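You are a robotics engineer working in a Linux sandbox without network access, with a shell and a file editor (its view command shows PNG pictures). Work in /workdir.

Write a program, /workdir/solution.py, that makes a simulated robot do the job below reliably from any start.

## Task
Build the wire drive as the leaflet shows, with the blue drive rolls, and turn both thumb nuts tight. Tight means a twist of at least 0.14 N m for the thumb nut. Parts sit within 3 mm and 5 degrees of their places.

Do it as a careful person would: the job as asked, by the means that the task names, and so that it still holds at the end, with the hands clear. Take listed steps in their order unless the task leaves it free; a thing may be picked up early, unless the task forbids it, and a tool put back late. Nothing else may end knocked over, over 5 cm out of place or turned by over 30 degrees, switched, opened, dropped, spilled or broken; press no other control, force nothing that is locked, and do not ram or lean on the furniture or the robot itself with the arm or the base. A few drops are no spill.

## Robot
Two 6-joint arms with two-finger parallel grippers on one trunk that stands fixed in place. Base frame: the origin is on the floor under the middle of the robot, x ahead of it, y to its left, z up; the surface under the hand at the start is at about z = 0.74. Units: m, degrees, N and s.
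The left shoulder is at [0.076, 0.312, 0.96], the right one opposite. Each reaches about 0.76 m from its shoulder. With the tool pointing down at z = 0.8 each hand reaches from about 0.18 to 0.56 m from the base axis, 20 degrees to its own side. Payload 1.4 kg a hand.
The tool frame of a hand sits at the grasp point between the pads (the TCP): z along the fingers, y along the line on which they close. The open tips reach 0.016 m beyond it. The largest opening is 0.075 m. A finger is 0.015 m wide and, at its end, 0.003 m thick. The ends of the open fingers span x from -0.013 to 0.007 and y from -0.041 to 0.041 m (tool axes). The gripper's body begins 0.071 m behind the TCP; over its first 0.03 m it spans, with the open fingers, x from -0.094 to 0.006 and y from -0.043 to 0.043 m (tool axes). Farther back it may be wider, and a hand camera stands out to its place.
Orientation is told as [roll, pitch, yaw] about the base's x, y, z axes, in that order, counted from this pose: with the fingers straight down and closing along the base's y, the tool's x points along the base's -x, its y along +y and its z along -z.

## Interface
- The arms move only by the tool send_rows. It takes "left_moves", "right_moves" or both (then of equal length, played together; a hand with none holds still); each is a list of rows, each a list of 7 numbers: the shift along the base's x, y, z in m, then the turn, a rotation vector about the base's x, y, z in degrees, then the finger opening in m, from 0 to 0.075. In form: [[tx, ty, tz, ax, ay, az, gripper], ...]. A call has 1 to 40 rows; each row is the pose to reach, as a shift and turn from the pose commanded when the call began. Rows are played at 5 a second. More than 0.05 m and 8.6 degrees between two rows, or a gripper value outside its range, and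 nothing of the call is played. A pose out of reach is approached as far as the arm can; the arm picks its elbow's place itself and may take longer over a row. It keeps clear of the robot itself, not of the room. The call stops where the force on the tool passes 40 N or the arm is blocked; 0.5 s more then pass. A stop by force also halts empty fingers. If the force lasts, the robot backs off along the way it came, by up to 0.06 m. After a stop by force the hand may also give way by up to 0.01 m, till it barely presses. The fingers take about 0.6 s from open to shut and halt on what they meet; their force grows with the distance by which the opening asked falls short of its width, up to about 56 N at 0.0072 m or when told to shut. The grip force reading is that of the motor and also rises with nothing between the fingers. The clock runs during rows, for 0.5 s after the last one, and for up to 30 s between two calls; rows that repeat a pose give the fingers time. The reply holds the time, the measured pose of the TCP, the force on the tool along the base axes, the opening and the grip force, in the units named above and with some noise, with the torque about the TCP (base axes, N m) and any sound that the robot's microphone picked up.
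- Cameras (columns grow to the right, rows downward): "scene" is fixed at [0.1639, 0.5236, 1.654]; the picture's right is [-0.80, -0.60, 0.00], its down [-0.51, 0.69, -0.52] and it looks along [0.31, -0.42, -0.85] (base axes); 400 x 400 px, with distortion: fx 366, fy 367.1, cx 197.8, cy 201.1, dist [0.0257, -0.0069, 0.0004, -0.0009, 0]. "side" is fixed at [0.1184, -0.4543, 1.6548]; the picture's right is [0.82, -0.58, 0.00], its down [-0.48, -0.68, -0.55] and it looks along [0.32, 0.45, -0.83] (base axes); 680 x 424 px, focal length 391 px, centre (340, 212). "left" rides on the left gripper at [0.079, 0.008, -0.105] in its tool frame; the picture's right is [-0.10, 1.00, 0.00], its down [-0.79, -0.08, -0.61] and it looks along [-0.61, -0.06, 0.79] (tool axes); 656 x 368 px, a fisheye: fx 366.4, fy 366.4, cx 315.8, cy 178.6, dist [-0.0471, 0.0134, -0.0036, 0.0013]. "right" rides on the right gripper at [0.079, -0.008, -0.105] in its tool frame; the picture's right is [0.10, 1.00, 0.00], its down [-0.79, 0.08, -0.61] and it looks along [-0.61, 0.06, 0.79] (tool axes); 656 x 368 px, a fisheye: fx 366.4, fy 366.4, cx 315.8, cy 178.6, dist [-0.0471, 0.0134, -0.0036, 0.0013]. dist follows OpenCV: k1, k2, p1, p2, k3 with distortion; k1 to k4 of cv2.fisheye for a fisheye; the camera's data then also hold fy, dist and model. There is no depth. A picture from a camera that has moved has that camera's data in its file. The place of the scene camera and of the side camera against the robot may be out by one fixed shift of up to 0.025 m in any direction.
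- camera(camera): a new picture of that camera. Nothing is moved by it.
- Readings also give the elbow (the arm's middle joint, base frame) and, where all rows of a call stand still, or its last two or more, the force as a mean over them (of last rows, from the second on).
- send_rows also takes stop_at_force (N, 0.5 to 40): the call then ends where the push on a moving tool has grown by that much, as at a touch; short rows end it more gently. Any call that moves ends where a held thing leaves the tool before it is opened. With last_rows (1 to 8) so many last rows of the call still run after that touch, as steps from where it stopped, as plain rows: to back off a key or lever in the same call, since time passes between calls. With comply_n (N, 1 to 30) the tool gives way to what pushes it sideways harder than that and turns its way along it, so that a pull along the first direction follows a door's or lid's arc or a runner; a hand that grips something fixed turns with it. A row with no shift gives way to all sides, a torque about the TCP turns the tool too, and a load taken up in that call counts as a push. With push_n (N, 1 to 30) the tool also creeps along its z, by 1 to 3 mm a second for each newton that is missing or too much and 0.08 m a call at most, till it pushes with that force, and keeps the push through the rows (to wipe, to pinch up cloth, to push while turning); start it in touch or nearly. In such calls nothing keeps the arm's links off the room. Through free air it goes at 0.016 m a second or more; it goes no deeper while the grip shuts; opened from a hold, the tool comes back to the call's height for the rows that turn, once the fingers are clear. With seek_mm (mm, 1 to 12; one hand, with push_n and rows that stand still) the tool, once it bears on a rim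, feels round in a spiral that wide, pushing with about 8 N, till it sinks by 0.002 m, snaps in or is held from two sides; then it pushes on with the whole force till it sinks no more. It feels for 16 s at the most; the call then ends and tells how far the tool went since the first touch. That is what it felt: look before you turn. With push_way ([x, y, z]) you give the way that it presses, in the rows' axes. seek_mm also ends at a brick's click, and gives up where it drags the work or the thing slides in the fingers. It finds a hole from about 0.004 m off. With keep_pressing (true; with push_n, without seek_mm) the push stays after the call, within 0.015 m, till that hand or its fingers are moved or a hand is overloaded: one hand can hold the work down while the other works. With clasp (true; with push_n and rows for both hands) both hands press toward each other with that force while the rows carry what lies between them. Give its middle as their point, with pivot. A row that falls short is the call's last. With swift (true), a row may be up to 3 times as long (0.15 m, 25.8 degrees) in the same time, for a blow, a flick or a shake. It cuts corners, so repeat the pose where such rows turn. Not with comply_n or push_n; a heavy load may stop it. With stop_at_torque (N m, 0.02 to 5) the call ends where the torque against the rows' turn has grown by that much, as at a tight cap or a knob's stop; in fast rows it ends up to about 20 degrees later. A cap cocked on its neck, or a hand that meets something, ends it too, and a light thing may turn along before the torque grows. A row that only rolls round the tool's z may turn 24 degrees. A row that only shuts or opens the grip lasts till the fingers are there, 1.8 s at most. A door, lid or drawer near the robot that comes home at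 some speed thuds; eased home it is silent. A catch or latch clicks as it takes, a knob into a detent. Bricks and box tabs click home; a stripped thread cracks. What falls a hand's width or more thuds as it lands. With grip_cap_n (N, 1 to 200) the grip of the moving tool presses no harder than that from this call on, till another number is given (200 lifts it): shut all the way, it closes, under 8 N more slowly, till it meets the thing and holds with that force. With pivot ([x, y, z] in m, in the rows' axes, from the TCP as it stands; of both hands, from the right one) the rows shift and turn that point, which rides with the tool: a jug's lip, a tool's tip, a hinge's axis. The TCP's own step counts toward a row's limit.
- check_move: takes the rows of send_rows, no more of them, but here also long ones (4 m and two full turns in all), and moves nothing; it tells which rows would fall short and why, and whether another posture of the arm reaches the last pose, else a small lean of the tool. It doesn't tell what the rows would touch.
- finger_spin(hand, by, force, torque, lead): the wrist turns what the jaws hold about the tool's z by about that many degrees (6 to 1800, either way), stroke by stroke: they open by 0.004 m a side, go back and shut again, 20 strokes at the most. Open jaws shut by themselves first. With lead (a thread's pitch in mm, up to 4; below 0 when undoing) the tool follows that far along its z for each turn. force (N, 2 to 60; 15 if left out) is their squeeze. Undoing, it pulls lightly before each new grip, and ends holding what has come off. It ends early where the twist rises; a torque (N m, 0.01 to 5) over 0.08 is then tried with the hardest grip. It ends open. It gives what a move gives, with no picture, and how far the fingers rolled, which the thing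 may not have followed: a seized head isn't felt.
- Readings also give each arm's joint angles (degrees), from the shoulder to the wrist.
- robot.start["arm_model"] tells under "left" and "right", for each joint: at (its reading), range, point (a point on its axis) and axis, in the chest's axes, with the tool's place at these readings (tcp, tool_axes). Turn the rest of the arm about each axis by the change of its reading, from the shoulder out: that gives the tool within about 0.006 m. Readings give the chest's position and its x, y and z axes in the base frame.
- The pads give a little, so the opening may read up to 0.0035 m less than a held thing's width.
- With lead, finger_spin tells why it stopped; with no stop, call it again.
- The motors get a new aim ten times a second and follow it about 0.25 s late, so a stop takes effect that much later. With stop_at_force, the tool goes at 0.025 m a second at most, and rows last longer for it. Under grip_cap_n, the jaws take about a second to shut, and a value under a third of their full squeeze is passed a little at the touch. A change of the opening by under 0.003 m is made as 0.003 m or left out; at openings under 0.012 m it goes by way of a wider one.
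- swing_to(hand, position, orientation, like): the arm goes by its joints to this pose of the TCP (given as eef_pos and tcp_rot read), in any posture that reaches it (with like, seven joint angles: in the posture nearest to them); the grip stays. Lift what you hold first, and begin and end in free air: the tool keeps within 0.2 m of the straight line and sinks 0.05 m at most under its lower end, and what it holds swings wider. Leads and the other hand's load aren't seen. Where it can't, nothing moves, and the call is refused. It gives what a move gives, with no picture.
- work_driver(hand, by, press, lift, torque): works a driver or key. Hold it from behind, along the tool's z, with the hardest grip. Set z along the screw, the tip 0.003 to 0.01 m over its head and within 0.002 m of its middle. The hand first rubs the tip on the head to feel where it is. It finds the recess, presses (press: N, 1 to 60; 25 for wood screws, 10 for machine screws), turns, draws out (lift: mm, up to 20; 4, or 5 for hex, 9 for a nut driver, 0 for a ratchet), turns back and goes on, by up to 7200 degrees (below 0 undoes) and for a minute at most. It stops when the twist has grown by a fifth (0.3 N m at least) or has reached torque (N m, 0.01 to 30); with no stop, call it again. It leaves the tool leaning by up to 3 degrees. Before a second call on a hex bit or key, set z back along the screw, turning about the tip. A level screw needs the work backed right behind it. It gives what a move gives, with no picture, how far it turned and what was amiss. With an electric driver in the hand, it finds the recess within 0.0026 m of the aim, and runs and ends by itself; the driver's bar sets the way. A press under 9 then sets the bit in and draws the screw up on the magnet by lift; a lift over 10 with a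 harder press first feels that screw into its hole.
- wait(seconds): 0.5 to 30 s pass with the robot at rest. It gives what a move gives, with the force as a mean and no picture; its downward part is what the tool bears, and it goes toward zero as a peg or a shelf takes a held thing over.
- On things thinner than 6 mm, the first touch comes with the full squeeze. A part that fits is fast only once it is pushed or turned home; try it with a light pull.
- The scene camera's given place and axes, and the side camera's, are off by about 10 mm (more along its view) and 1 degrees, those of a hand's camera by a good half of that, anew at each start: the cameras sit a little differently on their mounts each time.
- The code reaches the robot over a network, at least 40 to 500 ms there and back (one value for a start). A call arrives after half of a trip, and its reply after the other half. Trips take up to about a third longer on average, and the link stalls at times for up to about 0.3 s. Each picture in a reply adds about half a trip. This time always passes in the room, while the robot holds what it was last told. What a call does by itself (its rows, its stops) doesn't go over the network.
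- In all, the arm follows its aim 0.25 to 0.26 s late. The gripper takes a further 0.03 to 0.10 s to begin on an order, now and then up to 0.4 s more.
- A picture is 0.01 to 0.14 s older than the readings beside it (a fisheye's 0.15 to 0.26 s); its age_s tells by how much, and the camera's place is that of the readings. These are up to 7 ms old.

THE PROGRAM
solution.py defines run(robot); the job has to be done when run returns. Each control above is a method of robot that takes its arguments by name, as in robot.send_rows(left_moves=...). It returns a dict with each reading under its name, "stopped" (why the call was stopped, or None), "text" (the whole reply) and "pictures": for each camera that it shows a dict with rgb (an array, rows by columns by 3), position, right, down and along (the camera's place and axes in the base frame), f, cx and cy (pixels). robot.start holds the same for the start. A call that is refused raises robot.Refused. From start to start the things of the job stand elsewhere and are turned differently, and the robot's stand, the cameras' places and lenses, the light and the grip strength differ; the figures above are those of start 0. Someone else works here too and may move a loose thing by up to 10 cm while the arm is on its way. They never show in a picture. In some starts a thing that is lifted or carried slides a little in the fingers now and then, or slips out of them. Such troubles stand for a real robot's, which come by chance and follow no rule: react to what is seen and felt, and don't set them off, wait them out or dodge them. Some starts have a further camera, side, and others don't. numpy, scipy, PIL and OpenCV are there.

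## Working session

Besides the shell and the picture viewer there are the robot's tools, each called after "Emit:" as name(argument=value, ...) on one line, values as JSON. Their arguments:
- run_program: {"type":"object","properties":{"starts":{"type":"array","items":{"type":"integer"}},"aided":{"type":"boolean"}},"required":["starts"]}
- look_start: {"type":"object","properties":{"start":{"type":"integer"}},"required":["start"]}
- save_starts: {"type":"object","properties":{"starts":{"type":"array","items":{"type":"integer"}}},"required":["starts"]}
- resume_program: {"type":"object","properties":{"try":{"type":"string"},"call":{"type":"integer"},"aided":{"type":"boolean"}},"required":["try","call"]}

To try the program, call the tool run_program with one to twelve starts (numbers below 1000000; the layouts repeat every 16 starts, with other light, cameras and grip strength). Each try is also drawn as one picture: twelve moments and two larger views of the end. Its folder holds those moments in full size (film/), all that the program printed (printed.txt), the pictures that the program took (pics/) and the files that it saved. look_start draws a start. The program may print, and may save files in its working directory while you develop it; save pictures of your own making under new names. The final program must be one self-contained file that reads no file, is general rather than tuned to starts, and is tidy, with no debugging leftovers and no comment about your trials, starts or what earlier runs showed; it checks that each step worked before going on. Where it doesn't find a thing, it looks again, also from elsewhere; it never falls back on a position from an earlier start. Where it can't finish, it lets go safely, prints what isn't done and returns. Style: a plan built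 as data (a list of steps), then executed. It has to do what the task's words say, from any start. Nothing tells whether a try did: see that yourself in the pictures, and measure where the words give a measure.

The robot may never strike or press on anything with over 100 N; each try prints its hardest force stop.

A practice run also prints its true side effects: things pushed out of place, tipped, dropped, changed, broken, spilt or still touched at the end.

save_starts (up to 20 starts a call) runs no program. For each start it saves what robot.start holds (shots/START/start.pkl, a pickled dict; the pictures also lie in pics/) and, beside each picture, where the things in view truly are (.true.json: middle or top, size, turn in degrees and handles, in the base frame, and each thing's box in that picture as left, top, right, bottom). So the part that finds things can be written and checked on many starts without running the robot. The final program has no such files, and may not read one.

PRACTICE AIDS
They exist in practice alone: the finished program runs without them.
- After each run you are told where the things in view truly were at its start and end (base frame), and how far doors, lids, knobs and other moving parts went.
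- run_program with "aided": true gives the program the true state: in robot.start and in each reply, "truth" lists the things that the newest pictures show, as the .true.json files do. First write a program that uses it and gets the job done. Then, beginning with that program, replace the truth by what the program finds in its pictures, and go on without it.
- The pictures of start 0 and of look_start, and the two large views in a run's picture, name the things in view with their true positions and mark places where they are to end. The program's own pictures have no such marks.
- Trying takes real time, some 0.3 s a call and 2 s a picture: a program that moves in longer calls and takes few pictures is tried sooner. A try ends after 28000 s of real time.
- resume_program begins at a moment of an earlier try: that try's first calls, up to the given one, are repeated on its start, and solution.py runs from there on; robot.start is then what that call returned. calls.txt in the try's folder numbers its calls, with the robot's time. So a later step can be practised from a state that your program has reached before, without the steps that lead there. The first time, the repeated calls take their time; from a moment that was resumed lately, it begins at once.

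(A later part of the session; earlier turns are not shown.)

```bash
cd /workdir; cat src/h_bench.py src/i_grips.py
```

```text
# ---------------------------------------------------------------- what is known of the bench

class Bench:
    """The plate, the loose things and the fitted ones, and the arms' errors as they show against the plate."""

    def __init__(self, arms):
        self.arms = arms
        self.plate = self.leaflet = None
        self.sights, self.loose, self.fitted, self.bare = [], [], {}, []

    @property
    def table(self):
        return self.plate[2, 3] + TABLE

    def assembly(self, plate=None, without=None):
        plate = self.plate if plate is None else plate
        return [(PLATE, plate)] + [(t.kind.shape, plate @ t.place) for t in self.fitted.values() if t is not without]

    def fixtures(self):
        return [(PLATFORM, np.eye(4))] + ([] if self.leaflet is None else [(LEAFLET, self.leaflet)])

    def solids(self, without=None):
        loose = [(t.kind.shape, t.place) for t in self.loose if t is not without and not t.lost]
        return self.assembly(without=without) + self.fixtures() + loose

    def add_sight(self, view, found):
        """Takes in one more view of the plate, and fits the plate's place and both arms' errors to all of them."""
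        weight = inv(inv(found.information + belief(50, 20)) * 2 + inv(belief(0.3, 0.1)))
        self.plate = self.plate if self.sights else upright(found.place)
        self.sights.append((view.arm, view.readings, inv(found.place) @ view.tool, weight))
        state = np.r_[self.plate[:3, 3], heading(self.plate), np.concatenate([arm.errors for arm in self.arms])]
        usual = np.r_[0, 0, TABLE_HEIGHT - TABLE, 0, np.tile(USUAL_ERRORS, len(self.arms))]
        prior = block_diag(np.diag([0, 0, 1.5 ** -2, 0]), *[inv(ERROR_SPREADS @ ERROR_SPREADS.T)] * len(self.arms))
        size = len(USUAL_ERRORS)
        for round_ in range(3):
            left, right = prior.copy(), prior @ (usual - state)
            for arm, readings, seen, weight in self.sights:
                own = np.r_[0:4, 4 + size * self.arms.index(arm) + np.arange(size)]

                def miss(x):
                    return untwist(seen @ inv(arm.true(readings, x[4:])) @ pose(x[:3], turn("z", x[3])))

                now = miss(state[own])
                slope = np.array([miss(state[own] + 0.01 * e) - now for e in np.eye(4 + size)]).T * 100
                trust = weight / (1 + now @ weight @ now / 40) if round_ else weight
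                left[np.ix_(own, own)] += slope.T @ trust @ slope
                right[own] -= slope.T @ trust @ now
            state = state + np.linalg.solve(left, right)
        self.plate = pose(state[:3], turn("z", state[3]))
        for arm, errors in zip(self.arms, state[4:].reshape(-1, size)):
            arm.set_errors(errors)

    def room(self, points, without=None, enough=20.0):
        """The least distance of the points from the table and from all that stands on it or hangs over it."""
        table = min(self.table, math.inf if without is None else without.place[2, 3])
        least = min(enough, points[:, 2].min() - table + 6)
        low, high = points.min(0), points.max(0)
        for shape, place in self.solids(without):
            centre = apply(place, shape.centre)
            if norm(centre - np.clip(centre, low, high)) < shape.radius + enough:
                near = points[norm(points - centre, axis=1) < shape.radius + enough]
                if len(near):
                    doubt = 12 * (shape is LEAFLET) + 5 * (shape is PLATFORM)
                    distance = shape.distance(apply(inv(place), near)).min()
                    least = min(least, max(distance - doubt, distance / 3 - doubt / 9))
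        return least

    def route(self, arm, goal, cloud):
        """The corners of the lowest way up, across and down on which these points of the tool keep clear."""
        routes = []
        for pull, level in itertools.product((0, 90, 180), TABLE_HEIGHT + np.array([62, 100, 116, 145, 185, 235])):
            first, last = (arm.drawn_in(shift(z=max(0, level - apply(end, cloud)[:, 2].min())) @ end) for end in (arm.aim, goal))
            across = arm.way(last, begin=first, step=20)
            middle = across[len(across) // 2]
            corners = [first] + [pose(unit((arm.chain.base - middle[:3, 3]) * (1, 1, 0)) * pull) @ middle] * (pull > 0) + [last]
            tools = [first] + arm.way(*corners[1:], begin=first, step=20)
            routes.append((min(self.room(apply(tool, cloud)) for tool in tools), corners))
            if routes[-1][0] > 14:
                break
        return max(routes, key=lambda route: route[0])[1]

    def travel(self, arm, goal, opening=None):
        """Sends the other arm home, then takes this one over all that is in the way to the goal."""
        for other in self.arms:
            if other is not arm and norm(other.aim[:3, 3] - other.home[:3, 3]) > 30:
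                self.move(other, other.home)
        self.move(arm, goal, opening)
        arm.rest()

    def move(self, arm, goal, opening=None):
        cloud, load = hand_cloud(round(max(arm.opening, opening or 0))), arm.load
        if load is not None:
            cloud = np.vstack([cloud, apply(load.held, load.kind.shape.skin[::3])])
        corners = []
        for corner in self.route(arm, goal, cloud):
            if min(norm(corner[:3, 3] - end[:3, 3]) for end in (arm.aim, goal)) > 3:
                corners += [corner] * 3
        arm.go(*corners, goal, opening=opening, step=40.0 if load is None else 24.0)


# ---------------------------------------------------------------- choosing arm and grip

TILTS = (-24, -16, -8, 0, 8, 16, 24, 28, 32, 36, 40, 44, 48, 52)
PICKING_GAP, TIGHT_GAP, PLACING_GAP = 14, 9, 7
START_TURN = 25


class Grip:
    """The tool's pose in a part's frame. Grips of one style differ only by a turn that the part doesn't show.

    A fallen part can also be held by its top and foot; ends is then the frame in which closing, tilt and floor count.
    """

    def __init__(self, kind, closing, tilt, floor, back=0, ends=None):
        self.frame = shift(*kind.hold) if ends is None else ends
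        self.width, self.flat = (kind.widths[closing], kind.flat) if ends is None else (kind.height - 0.3, True)
        tool = pointing(closing, tilt)
        tips, pad = apply(tool, ((7, 0, TIP), (-3, 0, TIP))), apply(tool, (1, 0, 12))
        self.tool = self.frame @ shift(-pad[0], -pad[1], floor - tips[:, 2].min()) @ tool @ shift(z=-back)
        self.closing, self.tilt, self.floor = closing, tilt, floor
        self.style = (tilt, floor, 0 if kind.round else closing)
        self.cost = ((tilt - 10) / 22) ** 2 + (floor - kind.floors[0]) / 6


@functools.lru_cache(maxsize=None)
def grips_of(kind):
    """The grips in which only the pads touch the part."""
    grips = [Grip(kind, *choice) for choice in itertools.product(kind.widths, TILTS, kind.floors)]
    return [grip for grip in grips if all(kind.shape.distance(apply(grip.tool, hand_cloud(round(grip.width + gap)))).min() > 0.9
                                          for gap in (5, PICKING_GAP))]


def strain(arm, tool):
    """How awkward this pose is for the arm: 0 is easy, from 1 on it is out of bounds."""
    q, (low, high) = arm.angles(tool), arm.chain.range.T
    stretch = (34 - arm.spare(q)) / (34 - LEAST_BEND)
    if stretch >= 1:
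        return stretch
    margin = min(np.r_[np.delete(angles - low, 2), high - angles].min() for angles in (q, arm.readings(q)))
    wrist = apply(tool, arm.chain.wrist) - arm.chain.base
    return max(0.0, stretch, (22 - margin) / 18, (260 - norm(wrist[:2])) / 100)


def effort(arm, tool):
    worst, q = strain(arm, tool), arm.angles(tool)
    return math.inf if worst >= 1 else 3 * worst ** 2 + (q[5] / 110) ** 2 + (max(0, 75 - arm.chain.bend(q)) / 70) ** 2


def cost_of(bench, arm, tool, opening, without):
    """The effort of this pose, and more where the hand comes near to something, there or on its way up."""
    cost = effort(arm, tool)
    if cost == math.inf:
        return cost
    cloud = hand_cloud(round(opening))
    tools = [shift(z=rise) @ tool for rise in (0, 12, 25)] + [arm.drawn_in(shift(z=rise) @ tool) for rise in (50, 90)]
    room = bench.room(np.vstack([apply(t, cloud) for t in tools]), without, 7.0)
    return math.inf if room < 0.8 else cost + (7 - room) ** 2 / 10


def blindness(bench, thing, place, eye):
    """The share of the thing that other things would hide from this eye."""
    points = apply(place, thing.kind.shape.skin[::9])
    hidden = np.zeros(len(points), bool)
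    for shape, where in bench.solids(thing):
        hidden |= shape.hides(apply(inv(where), eye), apply(inv(where), points))
    return hidden.mean()


def cost_at(bench, arm, thing, tool, opening, place=None):
    """The cost of holding the thing from this pose: more where the camera can't see it, or such a grip has failed."""
    cost = cost_of(bench, arm, tool, opening, thing)
    if cost < math.inf:
        cost += 4 * blindness(bench, thing, thing.place if place is None else place, (tool @ arm.mount)[:3, 3]) ** 2
        cost += sum(1.5 for other, tried in thing.failures if other is arm and angle(tool @ inv(tried)) < 25)
    return cost


def holds(bench, thing, place, gap):
    """The arms and grips that can hold the thing at this place, as (cost, arm, grip), best first.

    On the plate the elbow has to be well bent, also while a nut is turned: a stretched arm follows badly.
    """
    options = []
    for arm, grip in itertools.product(bench.arms, grips_of(thing.kind)):
        cost = cost_at(bench, arm, thing, place @ grip.tool, grip.width + gap, place) + grip.cost / 2
        if cost < math.inf:
            if gap == PLACING_GAP:
                tools = [place @ turn("z", a) @ grip.tool for a in ((-START_TURN, START_TURN) if thing.kind is NUT else (0,))]
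                cost += max(max(0, 39 - arm.chain.bend(arm.angles(t))) ** 2 / 60 + 20 * (strain(arm, t) >= 1) for t in tools)
            options.append((cost, arm, grip))
    return sorted(options, key=lambda option: option[0])


class Way:
    """One carry: this arm takes the thing with this grip and brings it to the end, which is its seat if final."""

    def __init__(self, cost, arm, grip, thing, end, final=True):
        self.cost, self.arm, self.grip, self.thing, self.end, self.final = cost, arm, grip, thing, end, final


def direct_ways(thing, end, takes, puts):
    best = {(arm, grip.style): (cost, grip) for cost, arm, grip in reversed(puts)}
    return [Way(cost + best[arm, grip.style][0], arm, grip, thing, end @ turn("z", best[arm, grip.style][1].closing - grip.closing))
            for cost, arm, grip in takes if (arm, grip.style) in best]


def free_places(bench, thing):
    """Places on bare mat, each in several turns, where the thing would be well clear of all else."""
    kind = thing.kind
    around = 34 + kind.shape.radius
    ring = np.array([(r * math.cos(a), r * math.sin(a), 6) for r in np.linspace(0, around, 5) for a in np.arange(24) * math.pi / 12])
    return [pose(point, upright(thing.place)) @ turn("z", yaw)
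            for point in bench.bare if bench.room(point + ring, thing) > 2 for yaw in range(0, 360, 45)]


def relay_ways(bench, thing, takes, puts, gap):
    """Ways to set the thing down where one of the grips in puts can take it up again."""
    def varied(options):
        return list({(arm, grip.tilt, grip.closing // 90): (cost, arm, grip) for cost, arm, grip in reversed(options[:80])}.values())

    def best(options, place):
        return min(((cost + effort(arm, place @ grip.tool), cost, arm, grip) for cost, arm, grip in options), key=lambda o: o[0])

    takes, puts = (sorted(varied(options), key=lambda o: o[0])[:8] for options in (takes, puts))
    standing = thing.kind.tipped((0, 0, 0))
    legs = sorted(((best(takes, place @ standing), best(puts, place @ standing), place @ standing) for place in free_places(bench, thing)),
                  key=lambda leg: leg[0][0] + leg[1][0] + norm(leg[2][:2, 3] - thing.place[:2, 3]) / 500)
    return [Way(sum(cost + cost_of(bench, arm, place @ grip.tool, grip.width + gap, thing) for _, cost, arm, grip in (first, last)),
                first[2], first[3], thing, place, False) for first, last, place in legs[:20]]


def fallen_grips(thing, closing, tilt, gap, ends=None):
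    """The grips of this closing and tilt whose pads get hold of a fallen thing, as (cost, grip), best first."""
    kind, lowest, options = thing.kind, thing.kind.levels(thing.place)[0], []
    for floor, back in itertools.product(np.arange(kind.height, -8, -2.5), (0, 3, 6)):
        grip = Grip(kind, closing, tilt, floor, back, ends)
        cloud, pads = hand_cloud(round(grip.width + gap)), itertools.product((-2, 2, 6), (1 - grip.width / 2, grip.width / 2 - 1), (7, 11, 15))
        touch = np.mean(kind.shape.distance(apply(grip.tool, list(pads))) < 0.3)
        if touch >= 0.3 and apply(thing.place @ grip.tool, cloud)[:, 2].min() > lowest + 1:
            clear = min(kind.shape.distance(apply(pose(thing.place[2, :3] * rise) @ grip.tool, cloud)).min() for rise in (0, 6, 12, 20))
            options += [(2 * (1 - touch) + max(0, 3 - clear) ** 2 / 2, grip)] * bool(clear > 1)
    return sorted(options, key=lambda option: option[0])


def end_grips(thing, gap):
    """The best grips by top and foot of a thing that lies on its side."""
    kind, up = thing.kind, unit(thing.place[2, :3] * (1, 1, 0) + 1e-9)
    middle = np.array([*kind.hold, kind.height / 2])
    ends = pose(middle - up * (apply(thing.place, middle)[2] - kind.levels(thing.place)[0]), np.c_[(-up[1], up[0], 0), (0, 0, 1), up])
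    return [option for closing, tilt in itertools.product((0, 180), TILTS) if abs(thing.place[2, 2]) < 0.2
            for option in fallen_grips(thing, closing, tilt, gap, ends)[:1]]


def turned_up(thing, grips, gap):
    """The ways to set a fallen thing down from these grips, as (cost, grip, pose): nearly upright, or on its side if it is upside down."""
    for (cost, grip), slant in itertools.product(grips, range(0, 19, 3)):
        end = thing.kind.tipped(grip.tool[:3, 1] * math.radians(math.copysign(slant + 90 * (lean(thing.place) > 135), grip.tilt)))
        if apply(end @ grip.tool, hand_cloud(round(grip.width + gap)))[:, 2].min() > 4:
            yield cost + (slant / 12) ** 2, grip, end


def righting_ways(bench, thing, relay, gap):
    """Ways to stand a fallen thing up on the mat; or to lay it elsewhere first, where that is much easier."""
    def takes(options):
        found = [(cost + cost_at(bench, arm, thing, thing.place @ grip.tool, grip.width + gap), arm, grip, end)
                 for cost, grip, end in options for arm in bench.arms]
        return sorted((take for take in found if take[0] < math.inf), key=lambda take: take[0])[:8]

    def carries(options, ahead):
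        legs = sorted(((cost + later + norm(place[:2, 3] - thing.place[:2, 3]) / 500, effort(arm, place @ end @ grip.tool), arm, grip, place @ end)
                       for place, later in zip(places, ahead) for cost, arm, grip, end in options), key=lambda leg: leg[0] + leg[1])
        return [Way(cost + 5 + cost_of(bench, arm, end @ grip.tool, grip.width + gap, thing), arm, grip, thing, end, False)
                for cost, _, arm, grip, end in legs[:60]]

    places, turns, moves = free_places(bench, thing), [], end_grips(thing, gap)
    lying = inv(pose((*thing.middle[:2], thing.kind.levels(thing.place)[0]), upright(thing.place))) @ thing.place
    for closing, tilt in itertools.product(thing.kind.widths, range(-178, 180, 4)):
        _, across, along = (thing.place @ pointing(closing, tilt))[2, :3]
        if abs(across) < 0.2 and along < -0.55:
            grips = fallen_grips(thing, closing, tilt, gap)
            moves += grips[:1]
            turns += sorted(turned_up(thing, grips[:6], gap), key=lambda option: option[0])[:1]
    ways = carries(takes(turns), np.zeros(len(places)))
    if min((way.cost for way in ways), default=math.inf) > (13 if relay else 1e6):
        turns = sorted(turns, key=lambda option: option[0])[:6]
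        ahead = [min(((cost + effort(arm, place @ lying @ grip.tool), cost, arm, grip) for cost, grip, _ in turns for arm in bench.arms),
                     key=lambda option: option[0], default=(math.inf,) * 4) for place in places]
        ahead = [math.inf if guess > 6 else 3 + cost + cost_of(bench, arm, place @ lying @ grip.tool, grip.width + gap, thing)
                 for place, (guess, cost, arm, grip) in zip(places, ahead)]
        ways += carries(takes((cost, grip, lying) for cost, grip in moves), ahead)
    return ways


def best_way(bench, things, seat, relay, gap):
    """The easiest way to bring one of the things to the seat, by way of the mat where that is much easier; or None."""
    ways, options = [], []
    for thing in things:
        takes, puts = holds(bench, thing, thing.place, gap), holds(bench, thing, seat, PLACING_GAP)
        ways += direct_ways(thing, seat, takes, puts) if takes or not thing.fallen else righting_ways(bench, thing, relay, gap)
        options += [(thing, takes, puts)] * bool(takes and puts)
    least = min((way.cost for way in ways), default=math.inf)
    for thing, takes, puts in options:
        if least == math.inf or relay and takes[0][0] + puts[0][0] + 2.5 < least:
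            ways += [way for way in relay_ways(bench, thing, takes, puts, gap) if way.cost + 2.5 < least]
    return min((way for way in ways if way.cost < math.inf), key=lambda way: way.cost, default=None)
```

```bash
cd /workdir; cat src/j_scout.py src/k_plan.py
```

```text
# ---------------------------------------------------------------- looking round

# The tool's distance from the arm's foot, its height over the table, its tilt and its turn.
LOOKOUTS = ((230, 175, -8, 0), (260, 200, 0, 80), (260, 200, 0, -80), (330, 250, 3, 0), (420, 225, 8, 0))


def bearing(arm, point):
    x, y = point[:2] - arm.chain.base[:2]
    return math.degrees(math.atan2(y, x))


def viewpoint(target, yaw, tilt, distance):
    """The tool's pose from which its camera sees the target beside the fingers, from this far."""
    tool = pointing(yaw, tilt)
    return pose(target - apply(tool, (79 - 0.45 * distance, 0, -105 + 0.89 * distance)), tool)


def plate_in(view, guess, others=()):
    """The plate as the picture shows it, some centimetres and degrees from the guess at the most."""
    starts = [nearer(view, guess, k) @ turn("z", a) for k in (0.9, 1, 1.1) for a in (-6, 0, 6)]
    return fit([view], PLATE, search(view, PLATE, starts, 70, belief(20, 5), others, 6).place, belief(20, 5), others)


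def right_way_up(view, place):
    """The middle guide's place or its reverse, whichever puts its wire hole on the darker spot."""
    def darkness(guess):
        face = math.copysign(11.85, apply(inv(guess), view.frame[:3, 3])[0])
        patch = np.dstack([np.full((11, 11), face), *np.meshgrid(np.linspace(-2.5, 2.5, 11), np.linspace(18.4, 23.4, 11))])
        light = cv2.remap(tints(view)[..., 2].copy(), view.project(apply(guess, patch)).astype(np.float32), None, cv2.INTER_LINEAR)
        LOG("hole", light.min() - np.median(light))
        return light.min() - np.median(light)

    return min((place, place @ shift(z=34) @ turn("x", 180)), key=darkness)


class Scout:
    """Finds the plate, the leaflet and the loose things with the hands' cameras."""

    def __init__(self, bench):
        self.bench, self.views = bench, []

    def look_from(self, arm, tool):
        self.bench.travel(arm, tool, opening=75)
        self.views.append(arm.look())
        return self.views[-1]

    def survey(self, solids):
        return Survey([view.arm.placed(view) for view in self.views], self.bench.plate, solids)

    def guesses(self, pictures):
        """Where the plate may be: by each fixed camera, then by a sweep of the hands."""
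        for name in ("scene", "side"):
            if name in pictures:
                yield from plate_guesses([View(pictures[name])])
        for arm, side in itertools.product(self.bench.arms, (70, 35, 0, -30)):
            self.look_from(arm, arm.polar(side * arm.outward, 280, TABLE_HEIGHT + 250, 10))
        yield from plate_guesses(self.views)

    def find_plate(self, pictures):
        """Returns the arm that saw it."""
        bench = self.bench
        for guess in self.guesses(pictures):
            bench.plate = guess
            arm = min(bench.arms, key=lambda a: norm(guess[:3, 3] - a.chain.base))
            tilt = np.clip(math.degrees(math.atan2(norm((guess[:3, 3] - arm.chain.base)[:2]) - 200, 290)) - 27, 0, 35)
            view = self.look_from(arm, arm.polar(np.clip(bearing(arm, guess[:3, 3]), -90, 90), 280, TABLE_HEIGHT + 250, tilt))
            found = max((plate_in(view, guess @ turn("z", a)) for a in (0, 180)), key=lambda f: f.gain)
            LOG("first", found.score, found.place[:3, 3], heading(found.place), lean(found.place))
            if found.score > 0.35 and found.length > 400:
                bench.add_sight(view, found)
                return arm
        raise Trouble("the plate was not found")

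    def calibrate(self, arm):
        """Looks at the plate in five postures that differ as much as they can."""
        bench, centre = self.bench, self.bench.plate[:3, 3]
        tools = [viewpoint(centre, bearing(arm, centre) + yaw, tilt, distance)
                 for yaw in range(-75, 76, 15) for tilt in (0, 10, 20, 30, 38) for distance in (230, 260, 300)]
        options = [(tool, arm.angles(tool)) for tool in tools if strain(arm, tool) < 0.5 and tool[2, 3] > centre[2] + 85]
        chosen = sorted(options, key=lambda o: strain(arm, o[0]) + abs(o[1][5]) / 100 - o[0][2, 3] / 200)[:1]
        while 0 < len(chosen) < 5:
            chosen.append(max(options, key=lambda o: min(norm((o[1] - q) * (2, 2, 1, 1, 1, 0.5)) for _, q in chosen)))
        for tool, _ in chosen[:1] + sorted(chosen[1:], key=lambda o: o[1][5]):
            view = self.look_from(arm, tool)
            found = plate_in(view, bench.plate)
            LOG("calibrate", arm.side, found.score, untwist(inv(bench.plate) @ found.place) / DEGREES)
            if found.score > 0.38:
                bench.add_sight(view, found)

    def covered(self, arm, tool, cells):
        """Which of the points the arm's camera shows well from this pose."""
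        frame = tool @ arm.mount
        seen = apply(inv(frame), cells)
        good = arm.lens.inside(arm.lens.pixels(seen), 15) & (norm(seen, axis=1) < 500) & (seen[:, 2] > 0)
        for shape, place in [(hand_shape(75), tool)] + self.bench.assembly() + self.bench.fixtures():
            good[good] = ~shape.hides(apply(inv(place), frame[:3, 3]), apply(inv(place), cells[good]), 4)
        return good

    def table_points(self):
        """The table's points round the plate that an arm can reach."""
        cells = apply(self.bench.plate, [(x, y, TABLE + 10) for x in range(-500, 501, 20) for y in range(-260, 321, 20)])
        reach = np.min([norm((cells - arm.chain.base)[:, :2], axis=1) for arm in self.bench.arms], axis=0)
        return cells[(reach > 150) & (reach < 720)]

    def tour(self, arms, cells, enough):
        """Poses from which the arms add the most to what the pictures show of these points, in a handy order."""
        options = []
        for arm, side, (radius, height, tilt, yaw) in itertools.product(arms, range(-48, 109, 12), LOOKOUTS):
            tool = arm.polar(side * arm.outward, radius, TABLE_HEIGHT + height, tilt, yaw)
            if strain(arm, tool) < 0.85 and self.bench.room(apply(tool, hand_cloud(75))) > 15:
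                options.append((arm, tool, self.covered(arm, tool, cells)))
        worth = 0.25 ** sum((self.covered(view.arm, view.tool, cells) for view in self.views), np.zeros(len(cells)))
        chosen = []
        while options and len(chosen) < 12:
            arm, tool, good = options.pop(int(np.argmax([worth @ option[2] for option in options])))
            if worth @ good < enough * len(cells):
                break
            worth[good] *= 0.25
            chosen.append((arm, tool))
        return sorted(chosen, key=lambda c: (arms.index(c[0]), bearing(c[0], c[1][:3, 3]) * c[0].outward))

    def take_stock(self, pictures):
        """Finds the plate, learns the arms' errors against it, and finds all else that is on the table."""
        bench = self.bench
        first = self.find_plate(pictures)
        arms = sorted(bench.arms, key=lambda arm: arm is not first)
        for k, arm in enumerate(arms):
            self.calibrate(arm)
            bench.leaflet = self.survey(bench.assembly()).leaflet()
            for _, tool in (stop for stop in self.tour(arms[k:], self.table_points(), 0.02) if stop[0] is arm):
                self.look_from(arm, tool)
        bench.leaflet = self.survey(bench.assembly()).leaflet()
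        survey = self.survey(bench.solids())
        bench.bare = survey.bare()
        bench.loose = [Thing(kind, bench.plate) for kind in KINDS for _ in range(kind.count)]
        for thing in bench.loose:
            thing.lost = True
        self.enter_finds(survey)
        LOG("stock", self)
        self.views = []

    def enter_finds(self, survey):
        """Gives the lost things the places that the survey finds for them; they stay lost where it is doubtful."""
        lost = [thing for thing in self.bench.loose if thing.lost]
        shaken = [thing.kind for thing in lost if thing.shaken]
        for found in survey.things([thing.kind for thing in lost], shaken):
            thing = min((t for t in lost if t.kind is found.kind), key=lambda t: norm(t.middle - found.middle))
            lost.remove(thing)
            LOG("found", found.kind.name, found.score, found.place[:3, 3], heading(found.place), lean(found.place))
            if found.score > LIKELY or thing.place is self.bench.plate:
                thing.place, thing.lost = found.place, found.score <= LIKELY
                thing.searches *= thing.lost
                if thing.shaken and not thing.lost and (thing.fallen or thing.kind is MIDDLE_GUIDE):
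                    self.examine(thing)

    def close_look(self, thing, place, lengthwise=0):
        """A close picture of the thing at this place, or None; lengthwise is the worth of looking along its x."""
        bench, middle, options = self.bench, apply(place, thing.kind.shape.centre), []
        for arm, yaw, tilt in itertools.product(bench.arms, range(0, 360, 15), (8, 20, 32)):
            tool = viewpoint(middle, yaw, tilt, 205)
            eye = (tool @ arm.mount)[:3, 3]
            if effort(arm, tool) < math.inf:
                sight = 20 * blindness(bench, thing, place, eye) - lengthwise * abs(unit(eye - middle) @ place[:3, 0])
                options.append((cost_of(bench, arm, tool, 75, None) + sight, arm, tool))
        cost, arm, tool = min(options, key=lambda option: option[0], default=(math.inf, None, None))
        if cost == math.inf:
            return None
        bench.travel(arm, tool, opening=75)
        return arm.look()

    def examine(self, thing):
        """Looks closely at how the thing lies."""
        bench, view = self.bench, self.close_look(thing, thing.place, 10)
        if view is not None:
            self.views.append(view)
            found = self.survey(bench.solids(thing)).best_at(thing.kind, thing.middle * (1, 1, 0) + (0, 0, bench.table), True)
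            LOG("examine", view, found)
            if found is not None and found.score > LIKELY:
                thing.place = right_way_up(view, found.place) if thing.kind is MIDDLE_GUIDE else found.place

    def find_lost(self, needed):
        """Looks for the lost things, first where they were last, and farther afield if no part of the needed kind is at hand."""
        bench, cells = self.bench, self.table_points()
        for reach, enough in ((130, 0.12), (260, 0.05), (2000, 0.02), (2000, 0.004)):
            short = all(thing.lost for thing in bench.loose if thing.kind is needed)
            lost = [thing for thing in bench.loose if thing.lost and (thing.searches < 2 or short and thing.kind is needed)]
            if not lost:
                break
            near = cells[np.min([norm((cells - thing.middle)[:, :2], axis=1) for thing in lost], axis=0) < reach]
            for arm, tool in self.tour(bench.arms, near, enough) if len(near) else ():
                self.look_from(arm, tool)
            for thing in lost:
                thing.searches += 1
            if self.views:
                self.enter_finds(self.survey(bench.solids()))
        self.views = []
        if all(thing.lost for thing in bench.loose if thing.kind is needed):
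            raise Trouble("no %s was found" % needed.name)

    def confirm(self, view, target):
        """Makes sure that the target and its neighbours are still where they were seen."""
        bench = self.bench
        survey = Survey([view], bench.plate, bench.assembly() + bench.fixtures())
        known = [thing for thing in bench.loose if not thing.lost]
        for thing in known:
            shown = survey.shown(0, apply(thing.place, thing.kind.shape.skin[::5]))
            if norm(thing.middle - target.middle) < 140 and shown > (0.4 if thing is target else 0.9) and len(target.failures) < 3:
                foot = thing.middle - (0, 0, thing.kind.shape.centre[2])
                fill, _, place = survey.match(thing.kind, foot, [pose(-foot) @ thing.place])[0]
                LOG("confirm", thing.kind.name, shown, fill, (place - thing.place)[:2, 3])
                if fill < 0.2 or norm((place - thing.place)[:2, 3]) > 17:
                    found = search(view, thing.kind.shape, [thing.place], 20, thing.doubt(6, 8), bench.solids(thing))
                    LOG("confirm edges", found.score)
                    thing.lost = found.score < 0.33
        if any(thing.lost for thing in known):
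            raise Trouble("something has been moved")


# ---------------------------------------------------------------- the plan, in the leaflet's order

class Seat:
    """Where a part sits on the plate, and how high over that it first meets its pin or pocket.

    A part with a swing goes on turned by that many degrees and is then swung shut. A tensioner locks an arm.
    """

    def __init__(self, kind, place, entry, swing=0.0, locks=None):
        self.kind, self.place, self.entry, self.swing, self.locks = kind, place, entry, swing, locks


SEATS = {
    "small gear": Seat(SMALL_GEAR, shift(*SMALL_PIN, 0), 14.5),
    "left large gear": Seat(LARGE_GEAR, shift(*STUDS[0], 0), 28.1),
    "right large gear": Seat(LARGE_GEAR, shift(*STUDS[1], 0), 28.1),
    "left blue roll": Seat(BLUE_ROLL, shift(*STUDS[0], 8.3), 11.7),
    "right blue roll": Seat(BLUE_ROLL, shift(*STUDS[1], 8.3), 11.7),
    "left thumb nut": Seat(NUT, shift(*STUDS[0], 20.3), 7.8),
    "right thumb nut": Seat(NUT, shift(*STUDS[1], 20.3), 7.8),
    "middle guide": Seat(MIDDLE_GUIDE, shift(*MIDDLE_POCKET, -6.5), 6.5),
    "inlet guide": Seat(INLET_GUIDE, shift(*INLET_POCKET, -6.5), 6.5),
    "left pressure arm": Seat(LEFT_ARM, shift(*ARM_PINS[0], 0), 28.9, swing=-5.0),
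    "right pressure arm": Seat(RIGHT_ARM, shift(*ARM_PINS[1], 0), 28.9, swing=5.0),
    "left tensioner": Seat(TENSIONER, shift(*SIDE_PINS[0], 0), 21.0, locks="left pressure arm"),
    "right tensioner": Seat(TENSIONER, shift(*SIDE_PINS[1], 0), 21.0, locks="right pressure arm"),
}


class Step:
    """One of the job's actions, done with the part of this label."""

    def __init__(self, action, label):
        seat = SEATS[label]
        self.action, self.label = action, label
        self.kind, self.seat, self.entry, self.swing, self.locks = seat.kind, seat.place, seat.entry, seat.swing, seat.locks


PLAN = [
    Step("fit", "small gear"),
    Step("fit", "left large gear"),
    Step("fit", "right large gear"),
    Step("fit", "left blue roll"),
    Step("fit", "right blue roll"),
    Step("start", "left thumb nut"),
    Step("tighten", "left thumb nut"),
    Step("start", "right thumb nut"),
    Step("tighten", "right thumb nut"),
    Step("fit", "middle guide"),
    Step("fit", "inlet guide"),
    Step("fit", "left pressure arm"),
    Step("fit", "right pressure arm"),
    Step("fit", "left tensioner"),
    Step("fit", "right tensioner"),
    Step("review", "left pressure arm"),
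    Step("review", "left tensioner"),
    Step("review", "right pressure arm"),
    Step("review", "right tensioner"),
]
```

```bash
cd /workdir; cat src/l_job.py
```

```text
# ---------------------------------------------------------------- doing the job

PITCH = 1.25
TRIES = 10
# The search for a pin or pocket, outward and sideways: to and fro, once round, and back to the middle.
SWEEP = [(out, 0) for out in np.r_[-3:4.1:0.7, 3:-2.1:-1]]
SWEEP += [(-2.5 * math.cos(a), 2.5 * math.sin(a)) for a in np.arange(13) * 0.6] + [(0, 1.2)] + [(0, 0)] * 5


def zigzag(count, size=1.3):
    return np.r_[size * (-1.0) ** np.arange(count - 4), 0.9, -0.7, 0, 0]


def offset(goal, place):
    """Shifts (mm) and turns (degrees) of the place against the goal."""
    return untwist(inv(goal) @ place) / DEGREES


class Load:
    """A thing in the fingers: held is its pose in the tool as last seen, expected where the pads should have it."""

    def __init__(self, thing, grip, held):
        self.thing, self.grip, self.kind = thing, grip, thing.kind
        x, y, _ = (held @ grip.frame)[1, :3]
        closing = math.degrees(math.atan2(-x, y))
        self.contact = grip.frame @ shift(z=grip.floor + 3) @ turn("z", 90 * round(closing / 90) if grip.flat else closing)
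        now = held @ self.contact
        squared = pose(now[:3, 3] * (1, 0, 1), rot(cross(now[:3, 1], np.array([0, 1.0, 0]))) @ now[:3, :3])
        self.held = self.expected = squared @ inv(self.contact)

    def firmness(self, slack=1.0):
        """How well the pads fix the thing; slack widens it for sliding and pivoting between them."""
        axes = self.contact[:3, :3].T
        change = np.block([[axes, axes @ cross(self.contact[:3, 3], np.eye(3))], [np.zeros((3, 3)), axes]])
        return change.T @ belief((1.2 * slack, 0.4, 1.2 * slack), (0.6, 0.8 * slack, 0.3 if self.grip.flat else 5)) @ change

    def slides(self):
        """Poses in the tool to which the thing may have slid."""
        moves = [shift(x, 0, z) for x in (-4, 0, 4) for z in (0, -4, -8)] + [turn("y", a) for a in (-20, -10, 10, 20)]
        return [self.held @ self.contact @ move @ inv(self.contact) for move in moves]


class Job:
    """Carries out the steps of the plan; plate is the plate's place as the working hand last saw it."""

    def __init__(self, robot):
        self.bench = Bench([Arm(robot, side, robot.start) for side in ("left", "right")])
        self.scout = Scout(self.bench)
        self.arm, self.plate = self.bench.arms[0], None

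    @property
    def load(self):
        return self.arm.load

    # ---- taking and letting go

    def spot(self, view, thing, reach):
        """Takes the thing's place from the picture, searching within reach pixels if it isn't just where it was."""
        kind, others = thing.kind, self.bench.solids(thing)
        found = fit([view], kind.shape, thing.place, thing.doubt(1.5, 2), others)
        if reach > 20 or found.score < 0.35:
            yaws = np.arange(4) * kind.period / 4 if kind.round and kind.period else (0,)
            wider = search(view, kind.shape, [thing.place @ turn("z", a) for a in yaws], reach, thing.doubt(6, 8), others)
            found = max(found, wider, key=lambda f: f.gain)
        LOG("spot", view, found, thing, reach)
        if found.score < 0.22:
            thing.lost = True
            raise Trouble("the %s is not where it was seen" % kind.name)
        thing.place = found.place if thing.fallen else upright(found.place)

    def take(self, way, gap, from_mat=True):
        bench, arm, thing, grip, planned = self.bench, way.arm, way.thing, way.grip, way.thing.place

        def grasp(rise=0.0):
            place = pose(thing.place[:3, 3], planned) if thing.kind.round else thing.place
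            return arm.drawn_in(shift(z=rise) @ place @ grip.tool)

        lowest, highest = thing.kind.levels(planned)
        self.arm, above = arm, max(highest + 16, lowest + 36) - apply(planned @ grip.tool, ((7, 0, TIP), (-3, 0, TIP)))[:, 2].min()
        thing.failures.append((arm, grasp()))
        bench.travel(arm, grasp(above), opening=grip.width + gap)
        view = arm.look()
        if from_mat:
            self.scout.confirm(view, thing)
        self.spot(view, thing, 30)
        if from_mat and cost_of(bench, arm, grasp(), grip.width + gap, thing) == math.inf:
            raise Trouble("the %s needs another grip" % thing.kind.name)
        thing.shaken = True
        arm.settle(grasp(above - 3), grasp())
        for _ in range(4):
            self.spot(arm.look(), thing, 16)
            miss = offset(grasp(), arm.tool)[:3]
            LOG("at grasp", miss)
            if np.all(np.abs(miss) < (2.0, 2.3, 1.7)):
                break
            if miss[2] < -6:
                arm.settle(arm.drawn_in(shift(z=above - 5) @ arm.aim), grasp(above - 5), grasp(above - 5), grasp())
            else:
                arm.settle(grasp(5), pose(0.5 * (arm.aim - arm.tool)[:3, 3]) @ grasp())
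        arm.grip(0, grip_cap_n=200)
        LOG("closed", arm.opening, grip.width)
        if not -4 < arm.opening - grip.width < 2:
            thing.lost = True
            self.let_go(grip.width + gap)
            raise Trouble("the fingers did not get the %s" % thing.kind.name)
        arm.load, thing.failures = Load(thing, grip, inv(arm.tool) @ thing.place), []
        bench.loose.remove(thing)

    def let_go(self, opening):
        arm, self.arm.load = self.arm, None
        arm.play([arm.tool] * 3)
        arm.grip(opening)
        arm.go(arm.drawn_in(shift(z=15) @ arm.aim), arm.drawn_in(shift(z=38) @ arm.aim), step=8)

    def held_place(self):
        if self.arm.opening < self.load.grip.width - 5:
            raise Trouble("the %s slipped from the fingers" % self.load.kind.name)
        return self.arm.tool @ self.load.held

    def tool_for(self, place, rise=0.0):
        return self.arm.drawn_in(shift(z=rise) @ place @ inv(self.load.held))

    def locate(self, view, covers=()):
        """Takes the plate's place from the picture. If that is far from the one expected, the arm's errors are fitted anew."""
        bench = self.bench
        others = bench.assembly()[1:] + list(covers)
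        found = fit([view], PLATE, bench.plate, belief(1.5, 0.3), others)
        self.plate = found.place
        if found.score < 0.42:
            wider = plate_in(view, bench.plate, others)
            LOG("locate", found.score, wider.score, wider.length, offset(bench.plate, wider.place))
            if wider.score > max(1.3 * found.score, 0.33) and wider.length > 300:
                seen = inv(view.frame) @ wider.place
                bench.add_sight(view, wider)
                self.plate = view.arm.placed(view).frame @ seen

    def sight(self):
        """Looks where the held thing sits in the fingers, and where the plate lies from here."""
        self.held_place()
        view, load, shape = self.arm.look(), self.load, self.load.kind.shape
        self.locate(view, [(shape, view.tool @ load.held)])
        others = self.bench.assembly(self.plate)
        held = fit([view], shape, view.tool @ load.held, load.firmness(), others, view.tool @ load.expected)
        slid = max((fit([view], shape, view.tool @ start, load.firmness(4), others) for start in load.slides()), key=lambda f: f.gain)
        LOG("sight", view, held, slid, self)
        if slid.score > max(1.3 * held.score, 0.3):
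            held, load.expected = slid, inv(view.tool) @ slid.place
        load.held = inv(view.tool) @ held.place
        LOG("plate", view, self)
        return view

    def height_over(self, goal):
        """Looks how high the held thing is over this pose on the plate; infinite if it is beside it.

        A picture hardly tells distance, so most of what the thing seems to be too near or too far is taken back.
        """
        eye, place = self.sight().frame[:3, 3], self.held_place()
        way, miss = unit(place[:3, 3] - eye), (place - self.plate @ goal)[:3, 3]
        height = miss[2] - way[2] * (miss[:2] @ way[:2]) / (way[:2] @ way[:2] + 0.3)
        LOG("height", height, miss)
        return height if norm(miss[:2]) < 6 else math.inf

    def lower(self, goal, force, wiggle=0.0):
        """Lowers the held thing to the goal and presses it down."""
        count = math.ceil(max(offset(goal, self.held_place())[2], 5) / 2.5)
        start, end = pose(((self.arm.tool - self.arm.aim)[:3, 3]) * (0, 0, 1)) @ self.arm.aim, self.tool_for(goal)
        tools = [between(start, end, (k + 1) / count) for k in range(count)]
        tools += [self.tool_for(goal @ turn("z", wiggle * a)) for a in (0, 0) + (0.5, 1, 0.3, -0.3, -1, -0.5) * bool(wiggle) + (0,) * 6]
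        self.arm.play(tools, zigzag(len(tools)), presses=np.minimum(np.arange(len(tools)) / 3 + 0.5, force))
        LOG("lower", offset(goal, self.held_place()))

    def set_down(self, place, gap):
        """Sets the held thing on the mat. If it leans a little, it drops onto its foot."""
        bench, thing, width = self.bench, self.load.thing, self.load.grip.width
        bench.travel(self.arm, self.tool_for(place, 30))
        self.sight()
        self.arm.settle(self.tool_for(place, 8), step=6, free=True)
        self.lower(place, 1.3)
        thing.lost = lean(place) > 1
        thing.place = self.held_place() if thing.lost else pose((*self.held_place()[:2, 3], place[2, 3]), upright(self.held_place()))
        bench.loose.append(thing)
        self.let_go(width + gap)

    def fetch(self, step):
        """Takes up a part for this step. Returns the pose on the plate in which it is to go on."""
        bench = self.bench
        for relay in (True, False, False, False):
            self.scout.find_lost(step.kind)
            things = [thing for thing in bench.loose if thing.kind is step.kind and not thing.lost]
            for gap in (PICKING_GAP, TIGHT_GAP):
                if way := best_way(bench, things, bench.plate @ step.seat @ turn("z", step.swing), relay, gap):
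                    break
            else:
                for thing in things:
                    thing.lost = True
                break
            LOG("way", step.label, way)
            self.take(way, gap)
            end = way.end @ turn("z", heading(way.grip.tool @ self.load.held) * step.kind.round)
            if way.final:
                return inv(bench.plate) @ end
            self.set_down(end, gap)
        raise Trouble("no arm can bring the %s" % step.label)

    # ---- putting parts on

    def feel(self, goal, entry, aim):
        """Lands the thing near its pin or pocket and slides it about, pressing ever harder. Returns where it ends."""
        frame, flat = turn("z", bearing(self.arm, goal[:3, 3]))[:3, :3], self.load.kind.flat

        def tool(spot, up, k=0):
            wiggle = np.radians([1.5 * math.sin(0.85 * k), 1.5 * math.sin(0.6 * k), 2.5 * math.sin(1.3 * k)]) * flat
            return self.tool_for(pose(frame @ (*(aim + spot), entry + up)) @ goal @ pose(axes=rot(wiggle)))

        self.arm.settle(tool(SWEEP[0], 4), step=6)
        LOG("felt from", frame.T @ (self.held_place() - goal)[:3, 3])
        tools = [tool(SWEEP[0], up) for up in (2, 0, -1)] + [tool(spot, -1, k * any(spot)) for k, spot in enumerate(SWEEP)]
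        presses = np.interp(range(len(tools)), (1, 3, 19, 33), (0, 1, 1.1, 4.5 if flat else 2.2))
        self.arm.play(tools, zigzag(len(tools)), presses=presses)
        LOG("felt to", aim[1], entry, frame.T @ (self.held_place() - goal)[:3, 3])
        return (frame.T @ (self.held_place() - goal)[:3, 3])[:2]

    def landings(self, step, goal):
        """Lands the held thing on its pin or pocket again and again, aiming against the way it drifts."""
        bench, clear = self.bench, max(step.entry, STUD_TOP - goal[2, 3] if step.kind is BLUE_ROLL else 0)
        bench.travel(self.arm, self.tool_for(bench.plate @ goal, clear + 16))
        self.sight()
        drift = np.zeros(2)
        for aside in (0, 0, 0, -1, 1, 0, -2, 2):
            self.arm.settle(self.tool_for(self.plate @ goal, clear + 8), step=6, free=True)
            self.sight()
            end = self.feel(self.plate @ goal, step.entry, (0, aside) - drift)
            drift = np.clip(drift + 0.4 * (end - (0, aside)), -2.5, 2.5)
            yield

    def push_home(self, step, goal):
        """Presses the held thing down to its seat, swings it shut and lets it go."""
        self.lower(self.plate @ goal, 1.6)
        seat = goal if step.kind.round else step.seat @ turn("z", -step.swing / 8)
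        if step.swing:
            self.lower(self.plate @ seat, 0.7)
        for force in (2.5, 4.0, 0):
            height = self.height_over(seat)
            if not (force and 1.8 < height < math.inf):
                break
            self.lower(self.plate @ seat, force, 9.0 if step.kind.round else 2.0)
        if height > step.entry - 2.8:
            raise Trouble("the %s did not go down" % step.label)
        self.bench.fitted[step.label] = Thing(step.kind, seat)
        self.let_go(self.load.grip.width + PLACING_GAP)

    def inspect(self, step, view):
        """Measures the fitted part in the picture. Returns its pose on the plate."""
        bench, thing = self.bench, self.bench.fitted[step.label]
        self.locate(view)
        seat = self.plate @ pose(step.seat[:3, 3], thing.place)
        yaws = np.arange(3) * step.kind.period / 3 if step.kind.round else (0, -8, 8, 3 * step.swing, 5 * step.swing)
        starts = [seat @ turn("z", a) for a in sorted(set(yaws))] + [seat @ shift(z=z) for z in (3.5, 7, 11)]
        found = max((fit([view], step.kind.shape, start, belief((0.7, 0.7, 3), (1, 1, 5)), bench.assembly(self.plate, thing)) for start in starts),
                    key=lambda f: f.score)
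        LOG("inspect", view, found, step, self)
        if found.score < 0.22:
            self.unfit(step, seat).lost = True
            raise Trouble("the %s is not on the plate" % step.label)
        return inv(self.plate) @ found.place

    def unfit(self, step, place):
        """Counts a fitted part among the loose ones again."""
        thing = self.bench.fitted.pop(step.label)
        thing.place, thing.shaken = upright(place), True
        self.bench.loose.append(thing)
        return thing

    def check(self, step, view=None):
        """Looks whether the part sits right, and seats it again if not. It is less strict after a second look."""
        for allowed in (2.0 if view is None else 2.8, 2.4, 2.8, 2.8):
            place, view = self.inspect(step, view or self.arm.look()), None
            miss = offset(step.seat, place)
            yaw = 0.0 if step.kind.round else miss[5] + step.swing / 6
            if abs(miss[2]) < allowed and abs(yaw) < allowed * (1.0 if step.swing else 1.4):
                self.bench.fitted[step.label].place = step.seat @ turn("z", heading(place))
                return
            thing = self.unfit(step, self.plate @ place)
            options = holds(self.bench, thing, thing.place, PLACING_GAP)
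            if not options:
                break
            self.take(Way(*options[0], thing, thing.place), TIGHT_GAP, from_mat=False)
            self.sight()
            self.push_home(step, step.seat @ turn("z", heading(inv(self.plate) @ self.held_place())))
        raise Trouble("the %s does not sit right" % step.label)

    def fit(self, step):
        if step.label not in self.bench.fitted:
            if step.locks:
                self.review(Step("review", step.locks))
            goal = self.fetch(step)
            if not any(self.height_over(goal) < step.entry - 3 for _ in self.landings(step, goal)):
                raise Trouble("the %s did not go in" % step.label)
            self.push_home(step, goal)
        self.check(step)

    def review(self, step):
        """Goes back to a part that can swivel, since later work may have turned it."""
        bench = self.bench
        if step.label not in bench.fitted:
            self.fit(step)
        elif view := self.scout.close_look(bench.fitted[step.label], bench.plate @ step.seat):
            self.check(step, view)

    # ---- the thumb nuts

    def start(self, step):
        """Turns the nut onto its stud till a light pull doesn't lift it off."""
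        goal = self.fetch(step) @ turn("z", START_TURN)
        yaws = np.r_[np.linspace(0, -2 * START_TURN, 11), np.full(9, -2 * START_TURN)]
        presses = np.r_[np.full(12, 2.2), 1, 0, -1, -2, np.full(4, -2.8)]
        for _ in self.landings(step, goal):
            self.arm.play([self.tool_for(self.plate @ goal @ turn("z", a), step.entry) for a in yaws], zigzag(len(yaws)), presses=presses)
            if self.height_over(goal) < step.entry + 3:
                self.bench.fitted[step.label] = Thing(NUT, shift(z=step.entry) @ step.seat)
                self.let_go(self.load.grip.width + 9)
                return
        raise Trouble("the thread did not take the %s" % step.label)

    def tighten(self, step):
        if step.label not in self.bench.fitted:
            self.start(step)
        bench, wrench = self.bench, min((Wrench(arm, self.bench.plate @ step.seat) for arm in self.bench.arms), key=lambda w: w.cost)
        self.arm = wrench.arm
        bench.travel(self.arm, wrench.at(0, 38), opening=wrench.opening)
        height = offset(step.seat, self.inspect(step, self.arm.look()))[2]
        wrench.centre = (self.plate @ step.seat)[:3, 3]
        self.arm.settle(wrench.at(0, 26), wrench.at(0, -1), step=4)
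        tight = wrench.run_down(height / PITCH * 360)
        self.let_go(wrench.opening)
        height = offset(step.seat, self.inspect(step, self.arm.look()))[2]
        if not tight or height > 2.2:
            raise Trouble("the %s is not tight yet" % step.label)
        bench.fitted[step.label].place = step.seat

    # ---- the whole job

    def recover(self):
        """After trouble: sets down what the hand holds, or notes that it is gone."""
        bench, arm, load = self.bench, self.arm, self.load
        if load is not None and arm.opening > load.grip.width - 5:
            rests = [load.kind.tipped(load.grip.tool[:3, 1] * math.radians(a)) for a in (0, math.copysign(90, load.grip.tilt))]
            for rest in rests:
                places = sorted((place @ rest for place in free_places(bench, load.thing)),
                                key=lambda place: effort(arm, place @ inv(load.held)) + norm((place - arm.tool)[:2, 3]) / 300)
                for place in places[:30]:
                    if cost_of(bench, arm, self.tool_for(place), load.grip.width + PICKING_GAP, None) < math.inf:
                        return self.set_down(place, PICKING_GAP)
            raise Trouble("there is no room to set down the %s" % load.kind.name)
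        if load is not None:
            load.thing.place, load.thing.lost, arm.load = upright(arm.tool @ load.held), True, None
            bench.loose.append(load.thing)

    def carry_out(self, step):
        for _ in range(TRIES):
            try:
                self.recover()
                return getattr(self, step.action)(step)
            except Trouble as trouble:
                print("%s %s: %s" % (step.action, step.label, trouble))
        raise Trouble("gave up after %d tries" % TRIES)

    def withdraw(self):
        """Lets go of whatever is held and takes both hands away."""
        for action in [self.recover] + [functools.partial(self.bench.move, arm, arm.home) for arm in self.bench.arms]:
            try:
                action()
            except Trouble as trouble:
                print("While clearing the hands: %s" % trouble)


class Wrench:
    """Turns a thumb nut stroke by stroke. With the tool tilted like this, the wrist stays over the stud."""

    GRIP = Grip(NUT, 0, 16, NUT.floors[0])

    def __init__(self, arm, seat):
        self.arm, self.centre, self.opening = arm, seat[:3, 3], self.GRIP.width + 9
        self.facing = bearing(arm, self.centre)
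        self.sweep = max((a for a in range(0, 81, 5) if all(strain(arm, self.at(b, 0)) < 0.7 for b in (0, -a, a))), default=0)
        self.cost = effort(arm, self.at(0, 0)) - self.sweep / 10

    def at(self, yaw, height):
        return pose(self.centre + (0, 0, height), turn("z", self.facing + yaw)) @ self.GRIP.tool

    @property
    def yaw(self):
        return heading(self.arm.tool @ inv(self.at(0, 0)))

    def stroke(self, end, size, height, **options):
        yaws = np.linspace(self.yaw, end, math.ceil(abs(end - self.yaw) / size) + 1)[1:]
        return self.arm.play([self.arm.aim] + [self.at(a, height) for a in (*yaws, end, end, end)], (1.5, -1.1, 0), **options)

    def turn_back(self, end):
        self.arm.play([self.arm.tool] * 2)
        if not self.stroke(end, 18, -1, opening=self.opening, swift=True):
            raise Trouble("the open fingers were stopped at the nut")

    def run_down(self, left):
        """Turns the nut on with a light grip, slowly over the last of the degrees left. Tells whether it got tight."""
        while left > -700:
            self.turn_back(self.sweep)
            far = left > 500
            free = self.stroke(-self.sweep, 16 if far else 7.5, -2, opening=0, grip_cap_n=24, stop_at_torque=0.15, swift=far)
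            left -= max(self.sweep - self.yaw, 20)
            LOG("stroke", left, self.yaw, free, self.arm.opening, self.arm.moment, self.arm.tool[:3, 3] - self.at(self.yaw, 0)[:3, 3])
            if (not free or left < -300) and left < 700 and self.pull_tight():
                return True
        return False

    def pull_tight(self):
        """Turns on with the full grip till the wrist lags behind and its torque is well over what is asked."""
        arm, held_up = self.arm, 0
        self.turn_back(min(self.sweep, 30))
        arm.grip(0, grip_cap_n=200)
        for yaw in np.arange(self.yaw - 3, -min(self.sweep, 40), -2.5):
            if not arm.play([self.at(yaw, -2)] * 2) or arm.opening < self.GRIP.width - 4:
                break
            LOG("tight", self.yaw - yaw, arm.moment)
            lag, torque = self.yaw - yaw, arm.moment[2]
            held_up += lag > 3.0 and torque > 0.38
            if held_up == 5 or lag > 3.6 and torque > 0.52:
                return True
        return False


def run(robot):
    job, left = Job(robot), list(PLAN)
    try:
        job.scout.take_stock(robot.start["pictures"])
        while left:
            job.carry_out(left[0])
            LOG("done", left[0], job)
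            left.pop(0)
    except (Trouble, robot.Refused) as trouble:
        print("Stopped: %s" % trouble)
    job.withdraw()
    print("Not done: " + ", ".join("%s %s" % (step.action, step.label) for step in left) if left else "The wire drive is built.")
```

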